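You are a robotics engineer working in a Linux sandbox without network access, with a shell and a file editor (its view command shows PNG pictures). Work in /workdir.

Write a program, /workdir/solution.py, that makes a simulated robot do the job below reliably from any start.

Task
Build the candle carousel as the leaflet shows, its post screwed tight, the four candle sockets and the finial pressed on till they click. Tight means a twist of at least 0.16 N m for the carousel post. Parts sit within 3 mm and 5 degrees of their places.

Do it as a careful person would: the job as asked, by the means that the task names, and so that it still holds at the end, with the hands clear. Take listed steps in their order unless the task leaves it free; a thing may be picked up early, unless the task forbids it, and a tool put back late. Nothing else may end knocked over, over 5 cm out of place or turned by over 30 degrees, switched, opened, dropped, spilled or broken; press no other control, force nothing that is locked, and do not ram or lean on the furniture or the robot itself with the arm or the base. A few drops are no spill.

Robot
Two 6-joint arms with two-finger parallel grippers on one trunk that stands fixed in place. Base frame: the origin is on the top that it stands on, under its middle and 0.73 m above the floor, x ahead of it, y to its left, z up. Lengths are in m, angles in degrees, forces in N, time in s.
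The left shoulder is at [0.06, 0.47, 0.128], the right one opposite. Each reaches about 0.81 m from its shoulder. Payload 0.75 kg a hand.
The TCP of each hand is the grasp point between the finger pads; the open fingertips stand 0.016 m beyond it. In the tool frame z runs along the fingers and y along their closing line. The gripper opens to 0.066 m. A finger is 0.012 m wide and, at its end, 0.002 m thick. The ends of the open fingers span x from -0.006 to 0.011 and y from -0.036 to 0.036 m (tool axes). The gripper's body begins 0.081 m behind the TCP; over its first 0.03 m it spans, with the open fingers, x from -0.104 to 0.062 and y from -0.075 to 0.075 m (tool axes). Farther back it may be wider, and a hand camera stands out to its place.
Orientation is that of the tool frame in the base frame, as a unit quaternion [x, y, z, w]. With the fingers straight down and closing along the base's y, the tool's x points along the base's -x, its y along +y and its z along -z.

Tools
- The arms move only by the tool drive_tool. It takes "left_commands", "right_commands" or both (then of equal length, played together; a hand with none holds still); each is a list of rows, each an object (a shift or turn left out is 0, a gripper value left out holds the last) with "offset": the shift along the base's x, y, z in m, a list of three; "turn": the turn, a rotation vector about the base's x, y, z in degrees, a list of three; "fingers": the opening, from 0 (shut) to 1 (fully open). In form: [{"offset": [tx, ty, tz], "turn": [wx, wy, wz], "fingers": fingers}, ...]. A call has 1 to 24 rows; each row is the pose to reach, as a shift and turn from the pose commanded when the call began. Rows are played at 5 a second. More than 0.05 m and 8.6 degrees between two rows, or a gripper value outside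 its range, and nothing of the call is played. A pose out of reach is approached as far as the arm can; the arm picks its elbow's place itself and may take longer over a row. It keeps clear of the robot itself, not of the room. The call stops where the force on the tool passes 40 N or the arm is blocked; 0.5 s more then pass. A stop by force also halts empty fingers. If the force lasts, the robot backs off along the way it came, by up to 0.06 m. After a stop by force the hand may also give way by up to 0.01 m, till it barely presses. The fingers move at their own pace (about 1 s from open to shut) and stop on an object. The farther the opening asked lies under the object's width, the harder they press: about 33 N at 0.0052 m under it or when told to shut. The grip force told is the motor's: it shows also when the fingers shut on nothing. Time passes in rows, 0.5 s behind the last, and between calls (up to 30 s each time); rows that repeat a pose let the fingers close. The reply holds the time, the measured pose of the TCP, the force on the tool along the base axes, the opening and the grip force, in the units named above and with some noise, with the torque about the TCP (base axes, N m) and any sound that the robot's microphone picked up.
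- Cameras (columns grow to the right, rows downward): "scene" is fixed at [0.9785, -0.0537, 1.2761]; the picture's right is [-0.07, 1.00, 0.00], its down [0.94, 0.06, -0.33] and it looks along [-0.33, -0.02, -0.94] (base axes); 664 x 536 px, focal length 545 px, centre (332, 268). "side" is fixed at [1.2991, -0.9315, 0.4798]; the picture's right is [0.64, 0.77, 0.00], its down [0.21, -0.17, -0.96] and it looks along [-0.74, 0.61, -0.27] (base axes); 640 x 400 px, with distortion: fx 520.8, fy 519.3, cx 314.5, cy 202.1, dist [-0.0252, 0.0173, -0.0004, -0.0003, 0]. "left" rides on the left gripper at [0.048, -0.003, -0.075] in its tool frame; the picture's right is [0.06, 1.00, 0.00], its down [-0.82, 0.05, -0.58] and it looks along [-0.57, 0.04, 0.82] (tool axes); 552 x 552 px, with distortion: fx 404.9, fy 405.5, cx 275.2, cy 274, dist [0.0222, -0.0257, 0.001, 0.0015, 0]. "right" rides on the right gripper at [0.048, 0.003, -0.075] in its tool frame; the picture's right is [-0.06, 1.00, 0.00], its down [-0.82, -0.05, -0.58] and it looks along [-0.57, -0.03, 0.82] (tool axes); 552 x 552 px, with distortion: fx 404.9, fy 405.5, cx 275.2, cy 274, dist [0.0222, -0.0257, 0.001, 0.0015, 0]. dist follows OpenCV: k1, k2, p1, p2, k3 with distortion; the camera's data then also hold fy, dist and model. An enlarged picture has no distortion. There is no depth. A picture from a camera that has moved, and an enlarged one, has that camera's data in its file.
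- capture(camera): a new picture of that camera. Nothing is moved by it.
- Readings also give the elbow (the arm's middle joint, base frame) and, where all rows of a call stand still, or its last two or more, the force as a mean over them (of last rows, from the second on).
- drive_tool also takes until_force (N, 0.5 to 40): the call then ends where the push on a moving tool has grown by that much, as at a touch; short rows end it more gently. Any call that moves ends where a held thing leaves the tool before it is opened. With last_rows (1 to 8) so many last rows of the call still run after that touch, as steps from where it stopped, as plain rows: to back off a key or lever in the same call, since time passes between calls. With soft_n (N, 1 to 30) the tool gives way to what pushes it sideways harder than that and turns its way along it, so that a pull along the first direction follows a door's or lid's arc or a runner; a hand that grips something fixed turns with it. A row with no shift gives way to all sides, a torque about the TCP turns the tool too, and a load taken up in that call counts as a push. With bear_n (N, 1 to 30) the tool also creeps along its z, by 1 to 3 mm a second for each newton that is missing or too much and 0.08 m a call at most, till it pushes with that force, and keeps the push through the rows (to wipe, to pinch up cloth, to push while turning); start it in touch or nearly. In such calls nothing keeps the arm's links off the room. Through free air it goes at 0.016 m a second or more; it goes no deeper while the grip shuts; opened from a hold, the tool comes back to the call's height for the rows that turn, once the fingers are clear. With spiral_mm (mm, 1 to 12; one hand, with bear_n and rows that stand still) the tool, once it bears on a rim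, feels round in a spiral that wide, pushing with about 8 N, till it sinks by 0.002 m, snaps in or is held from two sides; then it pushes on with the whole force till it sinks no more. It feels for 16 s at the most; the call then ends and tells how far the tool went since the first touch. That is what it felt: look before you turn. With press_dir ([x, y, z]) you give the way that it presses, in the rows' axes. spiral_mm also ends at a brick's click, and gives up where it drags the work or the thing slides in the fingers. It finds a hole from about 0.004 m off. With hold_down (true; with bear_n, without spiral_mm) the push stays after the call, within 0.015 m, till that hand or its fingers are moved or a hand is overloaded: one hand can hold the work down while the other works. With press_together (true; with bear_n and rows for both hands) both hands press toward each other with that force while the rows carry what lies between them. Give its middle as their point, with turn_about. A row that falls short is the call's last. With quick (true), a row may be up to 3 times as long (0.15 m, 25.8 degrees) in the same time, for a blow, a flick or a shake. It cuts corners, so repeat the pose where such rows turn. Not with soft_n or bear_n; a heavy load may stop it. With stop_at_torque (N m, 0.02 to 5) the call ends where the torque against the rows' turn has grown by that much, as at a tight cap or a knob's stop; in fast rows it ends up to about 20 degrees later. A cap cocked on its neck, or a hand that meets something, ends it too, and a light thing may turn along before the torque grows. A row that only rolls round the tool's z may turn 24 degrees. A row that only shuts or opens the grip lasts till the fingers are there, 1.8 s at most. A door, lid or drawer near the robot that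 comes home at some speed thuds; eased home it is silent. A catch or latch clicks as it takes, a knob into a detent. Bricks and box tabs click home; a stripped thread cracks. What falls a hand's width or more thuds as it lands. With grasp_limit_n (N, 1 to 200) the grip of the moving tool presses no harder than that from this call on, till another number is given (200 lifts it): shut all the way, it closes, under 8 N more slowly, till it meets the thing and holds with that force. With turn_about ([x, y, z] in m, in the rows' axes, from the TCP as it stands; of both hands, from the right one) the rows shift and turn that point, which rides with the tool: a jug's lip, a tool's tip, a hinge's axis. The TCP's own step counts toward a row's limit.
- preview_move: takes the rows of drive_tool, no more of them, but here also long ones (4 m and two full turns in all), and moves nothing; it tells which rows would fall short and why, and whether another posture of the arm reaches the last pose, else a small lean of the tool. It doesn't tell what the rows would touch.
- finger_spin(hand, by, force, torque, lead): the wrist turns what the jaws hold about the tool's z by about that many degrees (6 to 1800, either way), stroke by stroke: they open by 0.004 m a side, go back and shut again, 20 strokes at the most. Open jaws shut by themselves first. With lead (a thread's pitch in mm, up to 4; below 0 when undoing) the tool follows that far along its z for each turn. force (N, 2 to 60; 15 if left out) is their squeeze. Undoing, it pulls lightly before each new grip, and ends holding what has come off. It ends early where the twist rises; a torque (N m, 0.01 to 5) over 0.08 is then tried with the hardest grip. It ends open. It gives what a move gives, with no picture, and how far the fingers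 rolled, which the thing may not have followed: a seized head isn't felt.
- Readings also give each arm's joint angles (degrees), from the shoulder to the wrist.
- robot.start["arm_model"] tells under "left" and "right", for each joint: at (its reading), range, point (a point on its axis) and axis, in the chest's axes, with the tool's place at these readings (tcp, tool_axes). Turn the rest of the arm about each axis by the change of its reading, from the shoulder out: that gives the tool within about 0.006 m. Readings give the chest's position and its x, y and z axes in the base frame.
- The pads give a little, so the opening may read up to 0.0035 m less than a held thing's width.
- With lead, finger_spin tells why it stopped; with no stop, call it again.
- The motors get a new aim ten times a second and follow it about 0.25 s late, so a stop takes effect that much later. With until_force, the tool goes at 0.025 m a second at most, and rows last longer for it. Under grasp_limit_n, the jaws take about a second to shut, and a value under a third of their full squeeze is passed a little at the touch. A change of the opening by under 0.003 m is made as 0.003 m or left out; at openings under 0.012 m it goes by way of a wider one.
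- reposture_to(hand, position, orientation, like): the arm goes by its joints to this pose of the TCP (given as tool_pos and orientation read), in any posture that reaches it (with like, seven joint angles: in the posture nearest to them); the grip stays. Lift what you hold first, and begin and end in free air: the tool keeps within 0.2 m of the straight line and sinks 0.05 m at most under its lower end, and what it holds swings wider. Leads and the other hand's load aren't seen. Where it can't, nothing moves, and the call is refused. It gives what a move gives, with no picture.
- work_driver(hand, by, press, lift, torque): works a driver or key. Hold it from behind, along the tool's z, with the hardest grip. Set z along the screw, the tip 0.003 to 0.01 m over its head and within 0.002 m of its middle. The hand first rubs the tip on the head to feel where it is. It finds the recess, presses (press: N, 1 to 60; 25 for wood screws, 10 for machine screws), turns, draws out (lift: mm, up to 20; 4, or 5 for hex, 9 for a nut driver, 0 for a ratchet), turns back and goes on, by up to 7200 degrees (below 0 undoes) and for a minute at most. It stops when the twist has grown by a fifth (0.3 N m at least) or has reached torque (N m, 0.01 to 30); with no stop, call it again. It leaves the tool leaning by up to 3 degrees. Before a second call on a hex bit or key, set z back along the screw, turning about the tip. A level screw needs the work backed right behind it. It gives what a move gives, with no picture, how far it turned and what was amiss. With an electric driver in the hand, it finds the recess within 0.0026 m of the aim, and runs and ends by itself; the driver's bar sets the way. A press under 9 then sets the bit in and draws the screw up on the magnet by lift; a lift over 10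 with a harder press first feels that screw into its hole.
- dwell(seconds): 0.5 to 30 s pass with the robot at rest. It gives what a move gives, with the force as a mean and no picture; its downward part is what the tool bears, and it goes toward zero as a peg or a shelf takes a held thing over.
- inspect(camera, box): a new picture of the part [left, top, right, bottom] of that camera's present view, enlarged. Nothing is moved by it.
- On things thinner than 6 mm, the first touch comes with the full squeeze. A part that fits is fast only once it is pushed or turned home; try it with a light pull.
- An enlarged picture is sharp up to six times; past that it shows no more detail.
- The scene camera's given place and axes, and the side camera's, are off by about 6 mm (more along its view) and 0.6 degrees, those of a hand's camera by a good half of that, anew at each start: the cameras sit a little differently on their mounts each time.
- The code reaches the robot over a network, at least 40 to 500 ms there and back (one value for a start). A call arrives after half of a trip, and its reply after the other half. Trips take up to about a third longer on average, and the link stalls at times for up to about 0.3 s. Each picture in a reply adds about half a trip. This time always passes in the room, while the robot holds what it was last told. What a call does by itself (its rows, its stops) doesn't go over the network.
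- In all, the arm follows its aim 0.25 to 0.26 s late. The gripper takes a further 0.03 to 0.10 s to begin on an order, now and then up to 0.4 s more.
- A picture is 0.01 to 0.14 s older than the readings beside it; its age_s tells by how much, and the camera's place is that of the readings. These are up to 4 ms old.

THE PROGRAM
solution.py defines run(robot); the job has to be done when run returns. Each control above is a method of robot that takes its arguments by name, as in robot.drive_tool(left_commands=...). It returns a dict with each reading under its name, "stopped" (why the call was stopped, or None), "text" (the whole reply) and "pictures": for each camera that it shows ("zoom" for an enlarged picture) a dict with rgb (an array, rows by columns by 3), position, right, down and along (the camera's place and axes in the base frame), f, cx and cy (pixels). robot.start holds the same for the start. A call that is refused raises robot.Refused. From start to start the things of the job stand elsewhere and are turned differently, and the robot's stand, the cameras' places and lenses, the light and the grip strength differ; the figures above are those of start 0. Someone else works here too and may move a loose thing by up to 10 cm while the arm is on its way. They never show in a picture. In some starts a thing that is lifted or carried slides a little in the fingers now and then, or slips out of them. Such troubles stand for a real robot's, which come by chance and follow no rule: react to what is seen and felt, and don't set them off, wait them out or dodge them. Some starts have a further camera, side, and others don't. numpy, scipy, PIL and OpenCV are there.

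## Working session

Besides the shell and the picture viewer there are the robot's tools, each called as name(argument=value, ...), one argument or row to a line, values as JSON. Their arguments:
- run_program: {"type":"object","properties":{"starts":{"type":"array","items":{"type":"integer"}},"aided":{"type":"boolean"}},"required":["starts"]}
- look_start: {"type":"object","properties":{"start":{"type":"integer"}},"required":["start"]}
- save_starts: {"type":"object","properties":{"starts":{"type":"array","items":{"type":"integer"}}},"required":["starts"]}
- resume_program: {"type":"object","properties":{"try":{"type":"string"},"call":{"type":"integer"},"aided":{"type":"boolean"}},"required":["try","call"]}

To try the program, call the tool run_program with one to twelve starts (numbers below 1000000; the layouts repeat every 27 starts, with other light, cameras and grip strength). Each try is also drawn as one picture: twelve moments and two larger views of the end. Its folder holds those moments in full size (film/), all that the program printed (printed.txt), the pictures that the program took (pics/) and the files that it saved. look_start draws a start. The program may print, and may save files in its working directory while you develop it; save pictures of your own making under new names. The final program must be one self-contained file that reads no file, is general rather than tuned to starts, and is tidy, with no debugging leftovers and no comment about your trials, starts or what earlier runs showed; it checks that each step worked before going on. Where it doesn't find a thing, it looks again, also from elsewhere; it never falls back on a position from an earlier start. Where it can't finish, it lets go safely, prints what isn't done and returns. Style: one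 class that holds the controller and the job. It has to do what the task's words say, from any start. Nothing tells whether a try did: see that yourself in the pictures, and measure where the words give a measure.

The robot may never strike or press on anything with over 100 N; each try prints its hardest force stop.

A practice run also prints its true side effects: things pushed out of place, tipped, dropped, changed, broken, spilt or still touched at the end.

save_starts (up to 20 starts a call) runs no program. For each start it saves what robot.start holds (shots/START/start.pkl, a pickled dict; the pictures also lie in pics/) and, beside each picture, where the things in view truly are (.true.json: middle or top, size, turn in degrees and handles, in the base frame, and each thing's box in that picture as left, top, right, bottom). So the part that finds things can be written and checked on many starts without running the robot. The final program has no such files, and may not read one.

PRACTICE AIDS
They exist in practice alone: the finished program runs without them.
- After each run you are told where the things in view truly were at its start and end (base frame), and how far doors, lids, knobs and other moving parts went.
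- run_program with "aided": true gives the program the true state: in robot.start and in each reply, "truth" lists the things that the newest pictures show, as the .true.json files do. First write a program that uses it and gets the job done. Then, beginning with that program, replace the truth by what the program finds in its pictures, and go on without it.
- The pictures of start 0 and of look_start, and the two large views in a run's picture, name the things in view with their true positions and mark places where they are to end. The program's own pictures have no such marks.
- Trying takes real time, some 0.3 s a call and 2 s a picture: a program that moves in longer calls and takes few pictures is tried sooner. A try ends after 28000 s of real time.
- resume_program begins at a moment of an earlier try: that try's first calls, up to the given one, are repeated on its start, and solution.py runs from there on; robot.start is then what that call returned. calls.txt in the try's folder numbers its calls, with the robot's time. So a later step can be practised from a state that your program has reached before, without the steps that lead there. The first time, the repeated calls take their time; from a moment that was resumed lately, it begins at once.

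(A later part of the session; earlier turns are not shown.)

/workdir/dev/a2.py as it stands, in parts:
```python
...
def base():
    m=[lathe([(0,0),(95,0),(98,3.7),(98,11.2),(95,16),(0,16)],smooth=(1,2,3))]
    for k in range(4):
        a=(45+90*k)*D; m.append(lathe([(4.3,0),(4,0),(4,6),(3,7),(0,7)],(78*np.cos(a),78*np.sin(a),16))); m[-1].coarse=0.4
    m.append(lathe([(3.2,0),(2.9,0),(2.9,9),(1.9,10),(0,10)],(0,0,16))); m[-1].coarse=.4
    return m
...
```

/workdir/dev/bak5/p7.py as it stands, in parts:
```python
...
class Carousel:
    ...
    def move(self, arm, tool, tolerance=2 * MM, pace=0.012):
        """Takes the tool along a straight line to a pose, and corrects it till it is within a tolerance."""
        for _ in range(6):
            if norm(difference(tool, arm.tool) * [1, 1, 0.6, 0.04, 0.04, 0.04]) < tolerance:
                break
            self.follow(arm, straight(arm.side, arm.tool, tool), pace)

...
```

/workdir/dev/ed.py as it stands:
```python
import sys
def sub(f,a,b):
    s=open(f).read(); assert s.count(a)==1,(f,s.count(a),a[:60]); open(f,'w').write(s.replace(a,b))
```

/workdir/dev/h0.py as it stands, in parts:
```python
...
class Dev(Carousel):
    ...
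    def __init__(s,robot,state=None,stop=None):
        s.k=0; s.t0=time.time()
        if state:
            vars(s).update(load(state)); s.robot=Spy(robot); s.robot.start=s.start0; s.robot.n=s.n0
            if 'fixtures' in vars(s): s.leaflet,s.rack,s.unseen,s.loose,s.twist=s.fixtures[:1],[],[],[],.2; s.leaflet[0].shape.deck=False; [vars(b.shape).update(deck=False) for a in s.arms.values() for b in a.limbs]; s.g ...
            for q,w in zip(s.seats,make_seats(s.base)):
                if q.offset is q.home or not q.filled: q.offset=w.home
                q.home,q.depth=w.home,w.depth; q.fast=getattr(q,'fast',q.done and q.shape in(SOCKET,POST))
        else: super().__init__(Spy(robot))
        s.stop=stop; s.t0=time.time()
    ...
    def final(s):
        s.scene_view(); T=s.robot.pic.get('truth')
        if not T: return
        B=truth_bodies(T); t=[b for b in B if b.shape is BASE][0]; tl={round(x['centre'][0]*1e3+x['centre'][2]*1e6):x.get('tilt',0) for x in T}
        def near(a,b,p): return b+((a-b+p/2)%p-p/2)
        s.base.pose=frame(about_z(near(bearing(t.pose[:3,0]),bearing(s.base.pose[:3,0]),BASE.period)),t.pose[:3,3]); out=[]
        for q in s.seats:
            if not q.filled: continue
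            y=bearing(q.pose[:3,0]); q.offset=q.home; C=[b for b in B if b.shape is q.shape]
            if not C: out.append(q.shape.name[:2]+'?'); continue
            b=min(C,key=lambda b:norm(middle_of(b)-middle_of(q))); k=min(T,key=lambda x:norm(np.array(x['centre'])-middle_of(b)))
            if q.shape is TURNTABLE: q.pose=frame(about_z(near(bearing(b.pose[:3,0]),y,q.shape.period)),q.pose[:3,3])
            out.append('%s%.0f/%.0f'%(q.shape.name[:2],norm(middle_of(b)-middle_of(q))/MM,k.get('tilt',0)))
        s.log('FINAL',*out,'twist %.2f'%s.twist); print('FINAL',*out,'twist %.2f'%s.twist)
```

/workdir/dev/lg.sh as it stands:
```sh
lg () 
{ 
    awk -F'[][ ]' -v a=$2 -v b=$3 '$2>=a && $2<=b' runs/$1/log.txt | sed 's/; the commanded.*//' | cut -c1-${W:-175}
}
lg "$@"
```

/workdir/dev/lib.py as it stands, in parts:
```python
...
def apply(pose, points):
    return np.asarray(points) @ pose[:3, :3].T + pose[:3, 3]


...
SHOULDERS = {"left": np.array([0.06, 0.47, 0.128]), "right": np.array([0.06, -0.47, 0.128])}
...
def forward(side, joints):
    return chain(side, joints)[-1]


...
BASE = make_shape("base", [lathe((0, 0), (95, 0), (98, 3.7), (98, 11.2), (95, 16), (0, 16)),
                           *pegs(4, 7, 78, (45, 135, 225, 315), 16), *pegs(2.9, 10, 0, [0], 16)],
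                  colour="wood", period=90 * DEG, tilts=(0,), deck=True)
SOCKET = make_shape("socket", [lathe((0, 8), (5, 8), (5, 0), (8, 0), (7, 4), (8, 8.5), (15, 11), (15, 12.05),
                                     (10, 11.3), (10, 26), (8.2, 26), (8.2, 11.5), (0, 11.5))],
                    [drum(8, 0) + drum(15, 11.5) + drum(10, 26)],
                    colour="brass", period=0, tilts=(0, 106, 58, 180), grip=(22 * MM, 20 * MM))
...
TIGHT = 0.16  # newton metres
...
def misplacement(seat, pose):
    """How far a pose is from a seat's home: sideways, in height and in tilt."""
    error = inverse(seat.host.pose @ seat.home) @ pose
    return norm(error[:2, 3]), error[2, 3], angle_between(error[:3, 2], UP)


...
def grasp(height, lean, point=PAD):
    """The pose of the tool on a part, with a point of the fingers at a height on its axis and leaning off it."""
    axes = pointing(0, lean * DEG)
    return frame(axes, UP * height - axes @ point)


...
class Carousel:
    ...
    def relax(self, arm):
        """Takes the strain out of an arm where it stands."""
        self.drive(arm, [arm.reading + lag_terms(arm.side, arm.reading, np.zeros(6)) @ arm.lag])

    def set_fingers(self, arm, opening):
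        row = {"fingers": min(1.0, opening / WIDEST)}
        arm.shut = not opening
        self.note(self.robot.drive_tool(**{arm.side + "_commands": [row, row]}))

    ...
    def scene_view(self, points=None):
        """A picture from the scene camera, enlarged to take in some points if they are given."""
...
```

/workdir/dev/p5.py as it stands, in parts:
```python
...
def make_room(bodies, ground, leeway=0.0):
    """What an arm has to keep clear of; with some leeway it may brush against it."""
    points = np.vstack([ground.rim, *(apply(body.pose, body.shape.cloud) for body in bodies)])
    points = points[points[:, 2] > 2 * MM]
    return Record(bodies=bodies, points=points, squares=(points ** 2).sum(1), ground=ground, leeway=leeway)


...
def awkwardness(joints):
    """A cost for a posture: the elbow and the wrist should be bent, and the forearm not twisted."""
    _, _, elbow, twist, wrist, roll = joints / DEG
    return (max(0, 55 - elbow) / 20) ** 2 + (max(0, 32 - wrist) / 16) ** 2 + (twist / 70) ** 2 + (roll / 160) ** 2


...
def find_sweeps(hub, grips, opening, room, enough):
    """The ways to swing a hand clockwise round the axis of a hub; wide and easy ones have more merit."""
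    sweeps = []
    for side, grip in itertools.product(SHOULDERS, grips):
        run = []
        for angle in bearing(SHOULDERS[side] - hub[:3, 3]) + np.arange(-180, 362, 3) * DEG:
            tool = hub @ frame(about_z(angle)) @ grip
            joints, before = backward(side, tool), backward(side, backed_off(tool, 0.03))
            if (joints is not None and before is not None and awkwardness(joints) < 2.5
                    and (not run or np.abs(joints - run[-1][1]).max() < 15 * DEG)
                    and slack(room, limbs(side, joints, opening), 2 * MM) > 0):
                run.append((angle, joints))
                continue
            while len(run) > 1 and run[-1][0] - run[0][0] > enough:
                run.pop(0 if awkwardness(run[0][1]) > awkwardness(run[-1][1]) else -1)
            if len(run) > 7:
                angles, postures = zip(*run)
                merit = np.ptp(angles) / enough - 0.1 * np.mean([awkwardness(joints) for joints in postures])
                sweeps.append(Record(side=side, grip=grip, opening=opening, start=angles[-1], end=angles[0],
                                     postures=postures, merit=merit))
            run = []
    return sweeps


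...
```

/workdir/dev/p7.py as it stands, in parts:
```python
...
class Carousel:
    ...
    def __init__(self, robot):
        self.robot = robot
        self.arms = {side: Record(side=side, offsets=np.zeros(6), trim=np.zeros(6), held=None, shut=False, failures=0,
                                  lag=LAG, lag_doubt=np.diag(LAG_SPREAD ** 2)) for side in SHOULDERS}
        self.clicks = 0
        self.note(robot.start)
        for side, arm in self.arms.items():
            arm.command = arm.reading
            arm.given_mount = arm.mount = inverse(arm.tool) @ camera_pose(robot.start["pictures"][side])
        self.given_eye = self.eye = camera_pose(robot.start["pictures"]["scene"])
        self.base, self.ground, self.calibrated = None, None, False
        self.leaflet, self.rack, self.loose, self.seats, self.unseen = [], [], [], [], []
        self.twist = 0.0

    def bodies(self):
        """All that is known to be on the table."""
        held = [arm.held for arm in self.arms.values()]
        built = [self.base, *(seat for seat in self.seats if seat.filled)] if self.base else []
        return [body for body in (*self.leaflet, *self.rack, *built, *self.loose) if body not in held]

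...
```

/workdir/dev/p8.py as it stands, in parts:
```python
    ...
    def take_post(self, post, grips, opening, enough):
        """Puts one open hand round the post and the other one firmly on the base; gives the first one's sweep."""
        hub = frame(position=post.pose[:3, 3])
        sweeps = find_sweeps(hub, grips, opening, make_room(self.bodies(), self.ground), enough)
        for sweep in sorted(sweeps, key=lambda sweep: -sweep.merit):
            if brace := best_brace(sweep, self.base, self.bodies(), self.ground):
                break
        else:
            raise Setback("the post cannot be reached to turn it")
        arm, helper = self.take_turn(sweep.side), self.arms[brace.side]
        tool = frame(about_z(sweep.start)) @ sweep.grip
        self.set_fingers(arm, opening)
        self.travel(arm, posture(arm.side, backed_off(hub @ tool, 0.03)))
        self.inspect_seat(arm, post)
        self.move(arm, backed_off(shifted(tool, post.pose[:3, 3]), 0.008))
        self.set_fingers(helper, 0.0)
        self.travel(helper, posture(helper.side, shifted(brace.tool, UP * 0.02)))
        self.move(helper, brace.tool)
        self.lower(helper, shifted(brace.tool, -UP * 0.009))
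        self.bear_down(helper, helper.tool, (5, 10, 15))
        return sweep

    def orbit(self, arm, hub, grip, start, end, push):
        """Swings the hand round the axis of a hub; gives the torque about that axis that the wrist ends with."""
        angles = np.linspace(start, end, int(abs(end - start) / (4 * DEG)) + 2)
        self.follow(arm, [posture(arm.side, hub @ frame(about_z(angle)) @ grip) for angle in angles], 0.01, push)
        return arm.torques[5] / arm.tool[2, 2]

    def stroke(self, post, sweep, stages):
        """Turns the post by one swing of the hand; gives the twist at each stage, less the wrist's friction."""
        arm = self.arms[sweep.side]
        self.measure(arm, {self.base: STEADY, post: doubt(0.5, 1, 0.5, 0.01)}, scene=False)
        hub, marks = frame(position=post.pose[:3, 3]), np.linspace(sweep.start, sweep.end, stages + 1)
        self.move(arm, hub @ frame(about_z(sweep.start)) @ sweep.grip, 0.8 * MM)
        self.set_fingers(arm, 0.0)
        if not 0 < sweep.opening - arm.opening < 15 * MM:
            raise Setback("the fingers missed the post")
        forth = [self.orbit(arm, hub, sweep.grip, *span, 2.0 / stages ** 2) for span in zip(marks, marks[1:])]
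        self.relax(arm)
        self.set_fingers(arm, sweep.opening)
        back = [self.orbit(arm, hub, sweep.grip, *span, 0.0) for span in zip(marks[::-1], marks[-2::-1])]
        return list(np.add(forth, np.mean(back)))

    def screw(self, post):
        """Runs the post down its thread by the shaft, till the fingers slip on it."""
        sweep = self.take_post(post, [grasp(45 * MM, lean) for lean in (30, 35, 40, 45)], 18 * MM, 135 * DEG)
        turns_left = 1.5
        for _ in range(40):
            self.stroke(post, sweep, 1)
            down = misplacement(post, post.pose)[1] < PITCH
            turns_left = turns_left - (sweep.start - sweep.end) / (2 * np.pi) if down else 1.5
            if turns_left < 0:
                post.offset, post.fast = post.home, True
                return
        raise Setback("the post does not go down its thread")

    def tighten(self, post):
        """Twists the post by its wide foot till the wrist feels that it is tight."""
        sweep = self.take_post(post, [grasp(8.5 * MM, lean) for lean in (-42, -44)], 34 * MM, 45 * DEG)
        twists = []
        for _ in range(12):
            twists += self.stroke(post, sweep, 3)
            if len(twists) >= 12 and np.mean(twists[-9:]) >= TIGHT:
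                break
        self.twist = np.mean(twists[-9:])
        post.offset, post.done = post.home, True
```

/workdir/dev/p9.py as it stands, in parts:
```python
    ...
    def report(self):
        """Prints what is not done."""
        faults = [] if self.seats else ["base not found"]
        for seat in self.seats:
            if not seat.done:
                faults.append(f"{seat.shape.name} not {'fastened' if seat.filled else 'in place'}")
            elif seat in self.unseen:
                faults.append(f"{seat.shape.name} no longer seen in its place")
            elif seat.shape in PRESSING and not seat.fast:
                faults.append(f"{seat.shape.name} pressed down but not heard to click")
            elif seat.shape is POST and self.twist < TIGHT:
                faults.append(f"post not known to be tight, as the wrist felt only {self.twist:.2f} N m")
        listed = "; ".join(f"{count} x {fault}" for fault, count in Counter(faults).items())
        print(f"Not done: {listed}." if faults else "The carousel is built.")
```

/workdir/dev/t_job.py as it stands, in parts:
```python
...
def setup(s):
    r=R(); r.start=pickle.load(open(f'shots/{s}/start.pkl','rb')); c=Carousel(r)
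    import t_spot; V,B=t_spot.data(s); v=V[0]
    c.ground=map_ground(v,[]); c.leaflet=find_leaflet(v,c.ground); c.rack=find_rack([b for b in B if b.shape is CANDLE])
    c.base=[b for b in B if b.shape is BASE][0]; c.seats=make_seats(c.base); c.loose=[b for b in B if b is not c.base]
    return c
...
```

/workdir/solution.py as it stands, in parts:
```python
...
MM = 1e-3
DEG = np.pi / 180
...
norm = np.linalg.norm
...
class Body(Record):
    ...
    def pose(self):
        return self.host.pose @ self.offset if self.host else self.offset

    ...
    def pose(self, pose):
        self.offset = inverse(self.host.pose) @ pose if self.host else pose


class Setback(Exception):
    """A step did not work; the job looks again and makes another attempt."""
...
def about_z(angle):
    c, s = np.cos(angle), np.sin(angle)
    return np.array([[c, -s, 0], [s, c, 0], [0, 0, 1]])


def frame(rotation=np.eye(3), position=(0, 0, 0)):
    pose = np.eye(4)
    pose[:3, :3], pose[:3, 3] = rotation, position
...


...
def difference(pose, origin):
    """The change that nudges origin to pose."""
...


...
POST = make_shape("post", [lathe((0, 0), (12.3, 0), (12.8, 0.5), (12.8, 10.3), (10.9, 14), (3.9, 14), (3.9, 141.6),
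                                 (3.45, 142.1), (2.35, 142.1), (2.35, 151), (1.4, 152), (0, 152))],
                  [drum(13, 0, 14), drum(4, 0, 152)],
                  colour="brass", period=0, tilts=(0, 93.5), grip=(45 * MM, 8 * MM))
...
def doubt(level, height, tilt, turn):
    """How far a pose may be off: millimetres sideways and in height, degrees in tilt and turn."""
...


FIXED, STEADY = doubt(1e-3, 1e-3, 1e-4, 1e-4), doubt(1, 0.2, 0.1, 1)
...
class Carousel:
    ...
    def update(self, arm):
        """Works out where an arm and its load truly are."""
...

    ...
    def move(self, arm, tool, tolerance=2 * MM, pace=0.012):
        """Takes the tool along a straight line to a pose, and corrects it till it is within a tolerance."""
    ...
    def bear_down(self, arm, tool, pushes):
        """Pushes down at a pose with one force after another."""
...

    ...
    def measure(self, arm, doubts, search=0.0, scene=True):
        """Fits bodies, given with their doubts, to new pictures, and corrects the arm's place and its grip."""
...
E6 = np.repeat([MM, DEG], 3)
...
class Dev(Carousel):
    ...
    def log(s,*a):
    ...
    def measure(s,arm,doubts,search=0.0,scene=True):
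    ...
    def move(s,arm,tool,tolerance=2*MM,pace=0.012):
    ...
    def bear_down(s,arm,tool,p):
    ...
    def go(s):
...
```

```bash
cd /workdir/dev; PYTHONPATH=. python - <<'E'
from ed import sub
sub('p8.py','''        self.measure(arm, {self.base: STEADY, post: doubt(0.5, 1, 0.5, 0.01)}, scene=False)
        hub, marks''','''        self.measure(arm, {self.base: doubt(6, 0.2, 0.1, 3), post: doubt(0.5, 1, 0.5, 0.01)}, 0.004, scene=False)
        if norm(self.base.pose[:3, 3] - sweep.centre) > 8 * MM:
            raise Setback("the base has slid under the hand that holds it")
        hub, marks''')
sub('p8.py','''        self.bear_down(helper, helper.tool, (5, 10, 15))
''','''        self.bear_down(helper, helper.tool, (5, 10, 15))
        sweep.centre = self.base.pose[:3, 3]
''')
E
cat > e25.py <<'E'
class X(Dev):
    def take_post(s,post,*a):
        w=super().take_post(post,*a); arm=s.arms[w.side]; hub=frame(position=post.pose[:3,3])
        s.move(arm,hub@frame(about_z(w.start))@w.grip,.8*MM)
        s.measure(arm,{s.base:STEADY,post:doubt(.5,1,.5,.01)}); hub=frame(position=post.pose[:3,3]); t0=arm.trim
        A=np.linspace(w.start,w.end,5); A=[*A,*A[-2::-1]]
        for a,b in zip([A[0],*A],A):
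            s.orbit(arm,hub,w.grip,a,b,0.); before=arm.tool; e=difference(arm.tool,hub@frame(about_z(b))@w.grip)
            for _ in range(2): s.measure(arm,{s.base:FIXED,post:FIXED},.004,scene=False)
            s.log('PROFILE %.0f'%(b/DEG),(arm.joints/DEG).round(),'miss',(e/E6).round(1),'kin',(difference(arm.tool,before)/E6).round(1)); arm.trim=t0; s.update(arm)
        return w
def run(robot):
    X(robot,'/workdir/runs/STATE.pkl',stop=lambda s:any(q.done for q in s.seats if q.shape is POST)).go()
E
./mk e25.py; sed -i 's#runs/STATE#runs/041_start53/c378#' ../solution.py
```

```text
(no output)
```

resume_program(
  try="041_start53",
  call=378,
  aided=true,
)

```text
start 53: the program ran to its end; ended at 1586 s after 491 calls; force stops 0; side effects: none; picture: runs/042_start53/film.png
truly, at the start (base frame, m): carousel base middle [0.494, -0.017, 0.013], turned 71.0 degrees; carousel candle middle [0.645, -0.43, 0.04], turned 91.0 degrees; carousel candle middle [0.601, -0.431, 0.04], turned 91.0 degrees; carousel candle middle [0.557, -0.432, 0.04], turned 91.0 degrees; carousel candle middle [0.513, -0.433, 0.04], turned 91.0 degrees; carousel turntable middle [0.613, 0.2, 0.066], turned 90.0 degrees; choir figure middle [0.464, -0.409, 0.031], turned 84.0 degrees; choir figure middle [0.475, -0.444, 0.031], turned 38.0 degrees; choir figure middle [0.522, -0.315, 0.031], turned 160.0 degrees; carousel fan wheel middle [0.411, 0.318, 0.023], turned -56.0 degrees; carousel post middle [0.415, -0.27, 0.086], turned 91.0 degrees; candle socket middle [0.666, -0.354, 0.023], turned -14.0 degrees; candle socket middle [0.386, -0.406, 0.023], turned 148.0 degrees; candle socket middle [0.477, -0.216, 0.014], turned 158.0 degrees; candle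 socket middle [0.513, -0.362, 0.023], turned -101.0 degrees; carousel finial middle [0.591, 0.357, 0.018], turned 73.0 degrees
truly, at the end (base frame, m): carousel base middle [0.468, -0.019, 0.013], turned 83.0 degrees; carousel candle middle [0.645, -0.43, 0.04], turned 91.0 degrees; carousel candle middle [0.601, -0.431, 0.04], turned 91.0 degrees; carousel candle middle [0.557, -0.432, 0.04], turned 91.0 degrees; carousel candle middle [0.513, -0.433, 0.04], turned 91.0 degrees; carousel turntable middle [0.613, 0.2, 0.066], turned 90.0 degrees; choir figure middle [0.464, -0.409, 0.031], turned 84.0 degrees; choir figure middle [0.475, -0.444, 0.031], turned 38.0 degrees; choir figure middle [0.522, -0.315, 0.031], turned 160.0 degrees; carousel fan wheel middle [0.411, 0.318, 0.023], turned -56.0 degrees; carousel post middle [0.468, -0.019, 0.092], turned 110.0 degrees; candle socket middle [0.42, 0.043, 0.029], turned 44.0 degrees; candle socket middle [0.406, -0.067, 0.029], turned -159.0 degrees; candle socket middle [0.53, 0.028, 0.029], turned 91.0 degrees; candle socket middle [0.515, -0.081, 0.029], turned -72.0 degrees; carousel finial middle [0.591, 0.357, 0.018], turned 73.0 degrees
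FINAL so1/0 so1/0 so1/0 so1/0 po0/0 twist 0.19
rss 205 calls 869 done 5 1593s
```

```bash
cd /workdir/dev; grep -E "PROFILE|SWEEP|stroke|SETBACK|bore.* w[0-4]\." runs/042_start53/log.txt | sed 's/^\[\([0-9]*\) [0-9]*s\]/\1/; s/  */ /g' | cut -c1-150 | head -52
```

```text
436 bore lean36 w0.0 15 N [-1.2 -1. -0.3 -0.4 0.4 0.3] clicks 4 [-6.4, -3.3, 14.8]
436 SWEEP left 371..251
448 PROFILE 371 [-61. 59. 33. 44. 76. -79.] miss [0.6 0.3 0.1 0.1 0. 0.2] kin [-0.2 0.3 -0.6 0. -0. -0. ]
451 PROFILE 341 [-57. 41. 69. 42. 40. -64.] miss [ 0. -0.1 -1.3 0.2 0.2 0.1] kin [-1.3 1. -0.4 -0.2 0.1 -0. ]
454 PROFILE 311 [-49. 36. 78. 2. 20. -2.] miss [ 0.1 1.2 -0.8 0.1 -0.2 0.1] kin [-0.1 1.9 0.3 -0.2 -0.3 0.4]
457 PROFILE 281 [-40. 41. 69. -42. 39. 63.] miss [-0.3 -0.2 -2.1 0. 0.3 0.3] kin [ 1.5 2. -0.7 0. -0.3 0.7]
460 PROFILE 251 [-36. 59. 35. -44. 74. 79.] miss [-0. 0.9 -6. 0.4 0.1 -0.1] kin [ 2.2 0.6 -1.5 0.3 -0.1 1.1]
463 PROFILE 281 [-41. 41. 69. -42. 39. 63.] miss [-0.4 -0.6 -0.4 0. -0. -0. ] kin [ 1.3 2. -0.8 0.1 -0.4 0.7]
466 PROFILE 311 [-49. 36. 78. 1. 21. -1.] miss [ 0.4 -0.7 1.5 0. -0.1 -0.2] kin [-0.3 2. 0.1 -0.2 -0.3 0.4]
469 PROFILE 341 [-57. 41. 69. 42. 41. -64.] miss [-0. 1.5 -1. 0.3 0.1 0.2] kin [-1.1 0.5 0. -0. -0. -0. ]
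472 PROFILE 371 [-61. 59. 34. 44. 76. -79.] miss [-0.6 -0.8 2. -0.1 -0.1 -0.2] kin [-0. 0. 0.2 -0.1 -0. 0.1]
482 stroke [0.14] h4.2 [70.0, 112.0] [[0.492, -0.017]] [557.4 -63.7 34.2] [-0.9, -0.9, 17.2]
497 stroke [0.02] h3.9 [71.0, -6.0] [[0.492, -0.017]] [557.2 -63.4 34.4] [-0.2, -0.5, 17.2]
507 stroke [0.05] h3.7 [71.0, -121.0] [[0.492, -0.017]] [556.9 -63. 34.4] [-0.3, 0.5, 16.4]
522 stroke [-0.12] h3.5 [70.0, 124.0] [[0.492, -0.016]] [556.7 -62.7 34.4] [-0.8, -0.9, 16.7]
532 stroke [0.11] h3.4 [70.0, 7.0] [[0.492, -0.016]] [556.6 -62.6 34.4] [0.0, 0.6, 17.4]
542 stroke [-0.03] h2.7 [70.0, -109.0] [[0.492, -0.016]] [555.6 -61.8 34.4] [2.9, 1.9, 17.4]
557 stroke [-0.3] h2.6 [70.0, 133.0] [[0.491, -0.015]] [554.1 -60.4 34.3] [-0.5, 2.1, 15.6]
566 stroke [-0.19] h2.0 [70.0, 18.0] [[0.489, -0.013]] [552.1 -58. 34.4] [-1.7, 2.2, 15.8]
581 stroke [-0.17] h1.6 [70.0, -94.0] [[0.487, -0.01]] [549.9 -55.3 34.2] [-2.2, 2.7, 16.6]
591 stroke [-0.08] h1.1 [73.0, 158.0] [[0.482, -0.01]] [547.1 -52.8 34.3] [-3.9, 2.6, 17.5]
600 stroke [-0.34] h0.8 [74.0, 62.0] [[0.477, -0.009]] [545.1 -50.3 34.2] [-3.6, 3.3, 16.1]
614 stroke [-0.15] h0.6 [76.0, -22.0] [[0.472, -0.008]] [543. -47.7 34.4] [-5.3, 4.5, 15.6]
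624 stroke [-0.3] h0.5 [77.0, -117.0] [[0.467, -0.005]] [550.9 -56. 34.6] [-9.5, -1.3, 15.3]
625 SETBACK the base has slid under the hand that holds it
649 bore lean35 w0.0 15 N [ 0.1 0. -0.4 0.1 -0.3 -0. ] clicks 4 [6.3, 2.2, 18.4]
649 SWEEP left 373..247
658 PROFILE 373 [-62. 58. 33. 39. 79. -79.] miss [ 0.5 -0.9 6. -0.3 -0.3 -0. ] kin [-0.2 0.1 -1. 0.1 0.1 0.1]
661 PROFILE 342 [-58. 40. 68. 35. 45. -59.] miss [ 0.8 0.1 0.7 -0.2 -0.1 0.3] kin [-1.1 1.3 -1. -0.1 0.3 -0. ]
664 PROFILE 310 [-50. 35. 77. 1. 27. -1.] miss [-0.2 -0.6 -0.4 0. 0.1 -0.1] kin [-0.3 2.1 -0.6 -0.1 -0.1 0.4]
667 PROFILE 279 [-43. 40. 69. -35. 44. 58.] miss [-0.6 1.7 -0.5 0.2 0.1 0.2] kin [ 1.5 1.1 -1.1 0. -0.2 0.5]
670 PROFILE 247 [-39. 57. 36. -39. 77. 78.] miss [-0. 0.4 -0.5 0. 0.2 0.3] kin [ 2.2 -0.1 -0.6 0.3 -0.1 1. ]
673 PROFILE 279 [-43. 40. 68. -35. 44. 58.] miss [-0.4 -0.3 1.1 -0.2 0.1 -0.2] kin [ 1.2 1.9 -1.4 0. -0.1 0.9]
676 PROFILE 310 [-50. 35. 77. 0. 27. -1.] miss [-0.9 -1.6 1.2 -0.3 0.1 -0.3] kin [-0.3 2.3 -0.9 -0.1 -0.1 0.4]
679 PROFILE 342 [-58. 40. 68. 35. 45. -59.] miss [-1. 0.4 -0.5 0.3 0.1 -0.1] kin [-1.2 0.9 -0.9 -0.1 0.3 0. ]
682 PROFILE 373 [-62. 58. 34. 39. 79. -80.] miss [ 0.4 0.2 5.7 -0.4 -0.3 0. ] kin [-0.1 0.2 -0.7 0. 0.1 0. ]
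697 stroke [0.09] h0.4 [83.0, 168.0] [[0.468, -0.021]] [ 478.3 -102.4 34.4] [-0.1, 0.7, 16.4]
708 stroke [0.18] h0.3 [83.0, 131.0] [[0.468, -0.021]] [ 478.3 -102.5 34.4] [0.5, 0.5, 17.0]
722 stroke [0.21] h0.3 [83.0, 131.0] [[0.468, -0.021]] [ 478.3 -102.6 34.4] [0.7, 1.1, 17.0]
737 stroke [0.23] h0.1 [83.0, 131.0] [[0.468, -0.021]] [ 478.4 -102.7 34.4] [-0.1, 0.9, 16.9]
747 stroke [0.06] h0.5 [83.0, 130.0] [[0.468, -0.021]] [ 478.3 -102.7 34.4] [0.1, -0.1, 16.6]
773 bore lean20 w0.0 15 N [-0.4 0.9 -0.3 0.1 0.2 0.1] clicks 4 [2.6, -4.0, 14.5]
773 SWEEP right -60..-105
780 PROFILE -60 [35. 57. 44. 43. 78. 85.] miss [ 0.4 0.5 2.9 0.3 -0.2 -0.1] kin [ 0.1 -0.1 -0.4 -0.1 -0.1 -0. ]
783 PROFILE -71 [35. 50. 59. 45. 65. 89.] miss [ 0.9 -0.6 1.2 0.3 0. -0.2] kin [-0.2 0.2 -0.8 -0.3 -0.1 0.2]
786 PROFILE -82 [36. 44. 70. 47. 53. 93.] miss [ 1.2 -0.6 1. 0.3 -0.2 -0.2] kin [-0.7 0.5 -0.9 -0.1 0.1 0.1]
789 PROFILE -94 [ 38. 40. 78. 48. 42. 101.] miss [ 0.8 0. 1.3 0. -0.2 0. ] kin [-0.7 0.7 -1.2 -0.3 0.1 0.2]
792 PROFILE -105 [ 41. 37. 84. 47. 32. 111.] miss [ 0.2 0.5 1.5 -0. -0.2 0. ] kin [-0.7 0.8 -1.2 -0.1 0.1 0.3]
795 PROFILE -94 [ 38. 40. 79. 48. 42. 100.] miss [-1.9 1. 1.3 0.3 0. -0.1] kin [-0.4 0.8 -1.3 -0.2 -0. 0.3]
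798 PROFILE -82 [36. 44. 70. 47. 53. 94.] miss [-1.1 1.1 1.3 0.2 -0. -0. ] kin [-0.1 0.3 -0.9 -0.1 0. 0.1]
801 PROFILE -71 [35. 50. 59. 45. 65. 89.] miss [-0.8 0.9 0.9 0.2 0. -0.1] kin [-0.2 -0. -0.3 -0.1 0. 0. ]
804 PROFILE -60 [35. 57. 44. 43. 79. 86.] miss [-0.3 1.1 3.6 0.1 -0.2 0.2] kin [ 0.4 -0. 0.3 -0.1 -0.1 0. ]
```

```bash
cd /workdir/dev; . ./lg.sh 042_start53 540 626 | grep -v "stroke\|SLOW"; sed -n 1,25p p3.py | head -5; grep -n "def family" -A8 p3.py;  grep -n "class Body" -A28 p1.py p2.py
```

```text
[543 432s]   m69 tool 3.3mm 0.2d | base 0.7mm 0.5d m0.88 vs(-1.8 0.7 -0.8 t0/0 y1) | post 0.4mm 0.1d m0.88 vs(-3.0 -0.0 -0.2 t1/0)
[558 481s]   m70 tool 2.0mm 0.2d | base 0.7mm 0.0d m0.86 vs(-0.5 -1.3 -0.7 t0/0 y1) | post 0.6mm 0.1d m0.82 vs(-1.1 -1.6 -0.7 t0/0)
[567 520s]   m71 tool 2.9mm 0.3d | base 0.8mm 0.4d m0.86 vs(0.8 -4.0 -0.7 t0/0 y0) | post 0.8mm 0.2d m0.85 vs(0.3 -4.2 -1.1 t1/0)
[582 572s]   m72 tool 3.2mm 0.1d | base 1.1mm 2.2d m0.84 vs(4.8 -4.0 -0.7 t0/0 y-1) | post 0.9mm 0.4d m0.82 vs(4.0 -4.4 -0.6 t1/0)
[592 612s]   m73 tool 3.7mm 0.2d | base 0.9mm 1.2d m0.85 vs(8.9 -4.9 -0.7 t0/0 y-0) | post 0.9mm 0.3d m0.86 vs(7.8 -5.4 -0.9 t1/0)
[601 649s]   m74 tool 3.9mm 0.2d | base 0.9mm 2.0d m0.85 vs(12.9 -5.9 -0.7 t0/0 y-0) | post 1.0mm 0.1d m0.84 vs(11.8 -6.3 -1.1 t1/0)
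[615 700s]   m75 tool 4.2mm 0.3d | base 0.8mm 0.9d m0.89 vs(17.2 -8.5 -0.7 t0/0 y-1) | post 1.0mm 0.1d m0.87 vs(15.8 -8.9 -1.2 t1/0)
[625 738s]   m76 tool 0.9mm 0.1d | base 4.2mm 0.8d m0.25 vs(11.9 6.5 -4.7 t0/0 y-5) | post 0.2mm 0.0d m0.30 vs(10.9 7.0 -5.0 t1/0)
[625 738s] SETBACK the base has slid under the hand that holds it
# ---------------------------------------------------------------------------- pictures

def camera_pose(picture):
    u, _, v = np.linalg.svd(np.array([picture["right"], picture["down"], picture["along"]]).T)
    return frame(u @ v, picture["position"])
40:def family(body, others):
41-    """A body and those of the others that sit on it; parts whose free turning would show are left out."""
42-    guests = [other for other in others if other.host is body and not other.shape.period]
43-    return [body] + [member for guest in guests for member in family(guest, others)]
44-
45-
46-def contour(view, members, others=()):
47-    """The edge points of some bodies that a view should show, with their normals in the picture."""
48-    eye, found = view.pose[:3, 3], []
p1.py:29:class Body(Record):
p1.py-30-    """A shape in a pose.  A body that has a host moves with it."""
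p1.py-31-
p1.py-32-    def __init__(self, shape, offset, host=None, **facts):
p1.py-33-        super().__init__(shape=shape, offset=offset, host=host, doubt=RESTING, match=0.0, **facts)
p1.py-34-
p1.py-35-    @property
p1.py-36-    def pose(self):
p1.py-37-        return self.host.pose @ self.offset if self.host else self.offset
p1.py-38-
p1.py-39-    @pose.setter
p1.py-40-    def pose(self, pose):
p1.py-41-        self.offset = inverse(self.host.pose) @ pose if self.host else pose
p1.py-42-
p1.py-43-
p1.py-44-class Setback(Exception):
p1.py-45-    """A step did not work; the job looks again and makes another attempt."""
p1.py-46-
p1.py-47-
p1.py-48-# ---------------------------------------------------------------------------- poses
p1.py-49-
p1.py-50-def spin(vector):
p1.py-51-    return cv2.Rodrigues(np.asarray(vector, float))[0]
p1.py-52-
p1.py-53-
p1.py-54-def spin_of(matrix):
p1.py-55-    return Rotation.from_matrix(matrix[:3, :3]).as_rotvec()
p1.py-56-
p1.py-57-
```

```bash
cd /workdir/dev; PYTHONPATH=. python - <<'E'
from ed import sub
sub('p8.py','''        self.measure(arm, {self.base: doubt(6, 0.2, 0.1, 3), post: doubt(0.5, 1, 0.5, 0.01)}, 0.004, scene=False)
        if norm(self.base.pose[:3, 3] - sweep.centre) > 8 * MM:
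            raise Setback("the base has slid under the hand that holds it")
''','''        self.measure(arm, {self.base: doubt(6, 0.2, 0.1, 3)}, 0.004, scene=False)
        if norm(self.base.pose[:3, 3] - sweep.centre) > 8 * MM:
            raise Setback("the base has slid under the hand that holds it")
        self.measure(arm, {self.base: STEADY, post: doubt(0.5, 1, 0.5, 0.01)}, scene=False)
''')
E
cat > e25.py <<'E'
_sp=spaced; JS=[99]
def spaced(side, route, pace, turn=5*DEG):
    if turn!=5*DEG or JS[0]>50: return _sp(side,route,pace,turn)
    fine = np.vstack([np.linspace(a, b, int(np.abs(b - a).max() / (3 * DEG)) + 1, endpoint=False) for a, b in zip(route, route[1:])] + [route[-1]])
    poses = [forward(side, joints) for joints in fine]
    steps = [difference(b, a) for a, b in zip(poses, poses[1:])]
    marks = np.cumsum([0] + [max(norm(step[:3]) / pace, norm(step[3:]) / turn, np.abs(j[:3]).max()/(JS[0]*DEG), 1e-9) for step,j in zip(steps,np.diff(fine,axis=0))])
    return np.array([np.interp(np.linspace(0, marks[-1], int(marks[-1]) + 2), marks, column) for column in fine.T]).T
class X(Dev):
    def tb(s):
        s.scene_view(apply(s.base.pose,BASE.cloud)); T=s.robot.pic['truth']; s.robot.pics=[]
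        b=[t for t in T if t['name'][9:]=='base'][0]; p=[t['yaw'] for t in T if t['name'][9:]=='post']
        return np.array([b['centre'][0]*1e3,b['centre'][1]*1e3,b['yaw'],(p or [0])[0]])
    def trial(s,post,w,name,cut,js,push,rev,n=1):
        arm=s.arms[w.side]; a,b=w.start-cut*DEG,w.end+cut*DEG
        if rev: a,b=b,a
        hub=frame(position=post.pose[:3,3]); s.orbit(arm,hub,w.grip,s.at,a,0.); s.at=a
        s.measure(arm,{s.base:doubt(6,.2,.1,3)},.004,scene=False); s.measure(arm,{s.base:STEADY,post:doubt(.5,1,.5,.01)},scene=False)
        hub=frame(position=post.pose[:3,3]); s.move(arm,hub@frame(about_z(a))@w.grip,.8*MM); t0=s.tb()
        s.set_fingers(arm,0.); JS[0]=js; M=np.linspace(a,b,n+1); out=[]
        for sp in zip(M,M[1:]):
            s.orbit(arm,hub,w.grip,*sp,push); out+=[(s.tb()-t0).round(),np.round(s.robot.last[arm.side+'_wrist_force']),(difference(arm.tool,hub@frame(about_z(sp[1]))@w.grip)/MM)[:3].round()]
        JS[0]=99; s.at=b; s.relax(arm); s.set_fingers(arm,w.opening)
        s.log('TRIAL',name,'h%.1f'%(misplacement(post,post.pose)[1]/MM),*out,'end',(s.tb()-t0).round())
    def screw(s,post):
        w=s.take_post(post,[grasp(45*MM,l) for l in (30,35,40,45)],18*MM,135*DEG); s.at=w.start
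        for k in range(7): s.trial(post,w,'slow',0,1.2,2.,0)
        for k in range(2): s.trial(post,w,'asis',0,99,2.,0)
        s.trial(post,w,'staged',0,99,2.,0,4)
        for k in range(3): s.trial(post,w,'undo',15,1.2,0.,1)
        for k in range(2): s.trial(post,w,'narrow',15,99,2.,0)
        for k in range(2): s.trial(post,w,'narrowslow',15,1.2,2.,0)
        for k in range(2): s.trial(post,w,'push6',0,99,6.,0)
        raise KeyboardInterrupt
def run(robot):
    X(robot,'/workdir/runs/041_start53/c378.pkl').go()
E
./mk e25.py
```

```text
(no output)
```

resume_program(
  try="041_start53",
  call=378,
  aided=true,
)

```text
start 53: the program ran to its end; ended at 1347 s after 380 calls; force stops 0; side effects: cc base is still touched; picture: runs/043_start53/film.png
truly, at the start (base frame, m): carousel base middle [0.494, -0.017, 0.013], turned 71.0 degrees; carousel candle middle [0.645, -0.43, 0.04], turned 91.0 degrees; carousel candle middle [0.601, -0.431, 0.04], turned 91.0 degrees; carousel candle middle [0.557, -0.432, 0.04], turned 91.0 degrees; carousel candle middle [0.513, -0.433, 0.04], turned 91.0 degrees; carousel turntable middle [0.613, 0.2, 0.066], turned 90.0 degrees; choir figure middle [0.464, -0.409, 0.031], turned 84.0 degrees; choir figure middle [0.475, -0.444, 0.031], turned 38.0 degrees; choir figure middle [0.522, -0.315, 0.031], turned 160.0 degrees; carousel fan wheel middle [0.411, 0.318, 0.023], turned -56.0 degrees; carousel post middle [0.415, -0.27, 0.086], turned 91.0 degrees; candle socket middle [0.666, -0.354, 0.023], turned -14.0 degrees; candle socket middle [0.386, -0.406, 0.023], turned 148.0 degrees; candle socket middle [0.477, -0.216, 0.014], turned 158.0 degrees; candle socket middle [0.513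, -0.362, 0.023], turned -101.0 degrees; carousel finial middle [0.591, 0.357, 0.018], turned 73.0 degrees
truly, at the end (base frame, m): carousel base middle [0.488, -0.012, 0.013], turned 69.0 degrees; carousel candle middle [0.645, -0.43, 0.04], turned 91.0 degrees; carousel candle middle [0.601, -0.431, 0.04], turned 91.0 degrees; carousel candle middle [0.557, -0.432, 0.04], turned 91.0 degrees; carousel candle middle [0.513, -0.433, 0.04], turned 91.0 degrees; carousel turntable middle [0.613, 0.2, 0.066], turned 90.0 degrees; choir figure middle [0.464, -0.409, 0.031], turned 84.0 degrees; choir figure middle [0.475, -0.444, 0.031], turned 38.0 degrees; choir figure middle [0.522, -0.315, 0.031], turned 160.0 degrees; carousel fan wheel middle [0.411, 0.318, 0.023], turned -56.0 degrees; carousel post middle [0.488, -0.012, 0.092], turned 107.0 degrees; candle socket middle [0.456, 0.059, 0.029], turned 31.0 degrees; candle socket middle [0.417, -0.044, 0.029], turned -172.0 degrees; candle socket middle [0.559, 0.02, 0.029], turned 78.0 degrees; candle socket middle [0.52, -0.083, 0.029], turned -85.0 degrees; carousel finial middle [0.591, 0.357, 0.018], turned 73.0 degrees
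FINAL so0/0 so0/0 so0/0 so0/0 po0/0 twist 0.00
rss 180 calls 758 done 4 1287s
```

```bash
cd /workdir/dev; grep -E "TRIAL|SWEEP|SETBACK" runs/043_start53/log.txt | sed 's/^\[\([0-9]*\) \([0-9]*s\)\]/\2/; s/  */ /g; s/\.\([] ]\)/\1/g' | cut -c1-230
```

```text
149s SWEEP left 371..251
198s TRIAL slow h4.2 [ 0 0 0 -116] [-7 4 -1] [-2 -0 1] end [ 0 0 0 -116]
259s TRIAL slow h3.9 [ -1 1 -1 -116] [ 9 -4 6] [-2 -1 -1] end [ -1 1 -1 -116]
323s TRIAL slow h3.6 [ 0 0 0 242] [-9 6 -2] [-2 -0 0] end [ 0 0 0 242]
385s TRIAL slow h3.2 [ 0 0 0 -115] [ 9 -6 7] [-2 -1 -0] end [ 0 0 0 -115]
464s TRIAL slow h3.1 [ 0 0 0 -115] [ 1 -2 3] [-1 -0 -1] end [ 0 0 0 -115]
549s TRIAL slow h2.6 [ -1 1 0 248] [ 9 -5 6] [-3 0 -4] end [ -1 1 0 248]
621s TRIAL slow h2.3 [ 0 1 0 -113] [10 -7 4] [-2 -0 -3] end [ 0 1 0 -113]
682s TRIAL asis h2.0 [ 0 1 0 -119] [10 -5 4] [-3 1 -7] end [ 0 1 0 -119]
744s TRIAL asis h2.1 [ 0 0 0 242] [1 0 1] [-1 -0 2] end [ 0 0 0 242]
822s TRIAL staged h1.3 [ 0 0 0 -30] [ 8 -11 3] [ 2 -1 -3] [ 0 0 0 -60] [ 12 -13 -0] [ 0 -2 -4] [ -1 0 0 -89] [ 4 -6 -3] [-2 -2 -3] [ -1 0 0 -118] [-8 3 -4] [-3 -0 -3] end [ -1 0 0 -118]
864s TRIAL undo h1.2 [ 0 1 -1 84] [-1 4 0] [2 1 0] end [ 0 1 -1 84]
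916s TRIAL undo h1.7 [ 0 0 0 -277] [1 4 0] [3 1 2] end [ 0 0 0 -277]
962s TRIAL undo h1.8 [ 0 0 0 86] [-0 3 2] [3 1 1] end [ 0 0 0 86]
1005s TRIAL narrow h2.0 [ 0 0 0 -86] [-3 1 2] [-1 -2 1] end [ 0 0 0 -86]
1060s TRIAL narrow h1.7 [ 0 0 0 272] [-1 -2 -2] [-1 -1 1] end [ 0 0 0 272]
1133s TRIAL narrowslow h1.5 [ 0 -1 1 -87] [-0 -1 1] [-1 -2 0] end [ 0 -1 1 -87]
1188s TRIAL narrowslow h1.2 [ 0 1 -1 -87] [ 2 -3 -1] [-1 -1 1] end [ 0 1 -1 -87]
1233s TRIAL push6 h0.9 [ 0 0 0 250] [-14 9 3] [-2 -0 1] end [ 0 0 0 250]
1286s TRIAL push6 h0.6 [ -1 1 0 -69] [-12 8 3] [-1 1 1] end [ -1 1 0 -69]
```

```bash
cd /workdir/dev; PYTHONPATH=. python - <<'E'
from ed import sub
sub('p5.py','''            if (joints is not None and before is not None and awkwardness(joints) < 2.5
''','''            if (joints is not None and before is not None and awkwardness(joints) < 2.5 and joints[2] > 40 * DEG
''')
sub('p8.py','''18 * MM, 135 * DEG)''','''18 * MM, 100 * DEG)''')
sub('p8.py','''key=lambda sweep: -sweep.merit):''','''key=lambda sweep: (sweep.side in self.twists, -sweep.merit)):''')
sub('p8.py','''        """Twists the post by its wide foot till the wrist feels that it is tight."""''','''        """Twists the post by its wide foot till the wrist feels that it is tight; if not, the other arm has a go."""''')
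sub('p8.py','''        for _ in range(12):
            twists +=''','''        for _ in range(6):
            twists +=''')
sub('p8.py','''        self.twist = np.mean(twists[-9:])
''','''        first, self.twists[sweep.side] = not self.twists, np.mean(twists[-9:])
        if first and self.twists[sweep.side] < TIGHT:
            raise Setback("the post does not feel tight yet")
''')
sub('p7.py','self.twist = 0.0','self.twists = {}')
sub('p9.py','''            elif seat.shape is POST and self.twist < TIGHT:
                faults.append(f"post not known to be tight, as the wrist felt only {self.twist:.2f} N m")''','''            elif seat.shape is POST and (twist := max(self.twists.values())) < TIGHT:
                faults.append(f"post not known to be tight, as the wrist felt only {twist:.2f} N m")''')
sub('h0.py',"""'twist %.2f'%s.twist); print('FINAL',*out,'twist %.2f'%s.twist)""","""'twist',*['%.2f'%t for t in s.twists.values()]); print('FINAL',*out,'twist',*['%.2f'%t for t in s.twists.values()])""")
sub('h0.py',"""s.robot.n=s.n0
""","""s.robot.n=s.n0; vars(s).setdefault('twists',{})
""")
E
./mk e22.py; cat > t_sw3.py <<'E'
from t_job import *
for s in map(int,sys.argv[1:]):
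    c=setup(s); out=[]
    for q in c.seats:
        if q.shape in(SOCKET,POST): q.filled=True
    c.loose=[b for b in c.loose if b.shape not in(SOCKET,POST)]; g=[q for q in c.seats if q.shape is POST][0]
    for grips,o,e in (([grasp(45*MM,l) for l in(30,35,40,45)],18*MM,100*DEG),([grasp(8.5*MM,l) for l in(-42,-44)],34*MM,45*DEG)):
        W=find_sweeps(frame(position=g.pose[:3,3]),grips,o,make_room(c.bodies(),c.ground),e)
        for side in SHOULDERS:
            w=max((w for w in W if w.side==side),key=lambda w:w.merit,default=None)
            out.append('%s %s'%(side[0],w and '%.0f e%.0f'%((w.start-w.end)/DEG,min(j[2] for j in w.postures)/DEG)))
    print(s,(c.base.pose[:2,3]*1e3).round(),' | '.join(out),flush=True)
E
ls shots; (python t_sw3.py 0 1 2 3 4 5 7 8 9 11 12 13 > /tmp/a.txt 2>&1 &  python t_sw3.py 15 16 17 18 19 20 21 22 23 24 25 26 > /tmp/b.txt 2>&1; wait); cat /tmp/a.txt /tmp/b.txt
```

```text
0
1
10
11
12
13
14
15
16
17
18
19
2
20
21
22
23
24
25
26
3
4
5
6
7
8
9
0 [464.  68.] l 99 e71 | r 63 e42 | l 45 e43 | r 39 e43
1 [482.  32.] l 99 e55 | r 96 e44 | l 45 e48 | r 45 e41
2 [471. -50.] l 96 e44 | r 99 e64 | l 45 e41 | r 45 e47
3 [487.  49.] l 99 e42 | r 90 e42 | l 45 e49 | r 39 e43
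4 [446.  77.] l 99 e78 | r 72 e44 | l 45 e46 | r 42 e41
5 [473. -17.] l 99 e44 | r 99 e53 | l 45 e43 | r 45 e45
7 [455. -20.] l 99 e43 | r 99 e60 | l 45 e44 | r 45 e45
8 [494.  80.] l 99 e66 | r 57 e42 | l 45 e44 | r 24 e42
9 [466.  56.] l 99 e68 | r 72 e43 | l 45 e47 | r None
11 [477. -19.] l 99 e41 | r 93 e44 | l 45 e45 | r 45 e44
12 [464.  39.] l 99 e63 | r 99 e43 | l 45 e45 | r 45 e51
13 [476.  65.] l 99 e67 | r 81 e43 | l 45 e46 | r 39 e42
15 [458.  54.] l 99 e69 | r 81 e43 | l 45 e45 | r 45 e44
16 [471.  81.] l 99 e73 | r 60 e44 | l 45 e46 | r 33 e41
17 [491.  64.] l 99 e63 | r 78 e41 | l 45 e44 | r 36 e40
18 [469. -51.] l 96 e44 | r 99 e65 | l 45 e41 | r 45 e48
19 [474.  81.] l 99 e72 | r 72 e43 | l 45 e45 | r 33 e43
20 [441. -55.] l 99 e43 | r 99 e74 | l 45 e41 | r 45 e47
21 [461. -54.] l 99 e41 | r 99 e72 | l 45 e43 | r 33 e85
22 [466.  41.] l 99 e63 | r 99 e41 | l 45 e45 | r 45 e43
23 [491.  71.] l 99 e65 | r 69 e41 | l 45 e47 | r 30 e42
24 [465. -59.] l 93 e42 | r 99 e69 | l 42 e43 | r 45 e60
25 [471. -14.] l 99 e46 | r 96 e52 | l 45 e45 | r 24 e81
26 [494. -17.] l 99 e41 | r 99 e45 | l 45 e43 | r 45 e46
```

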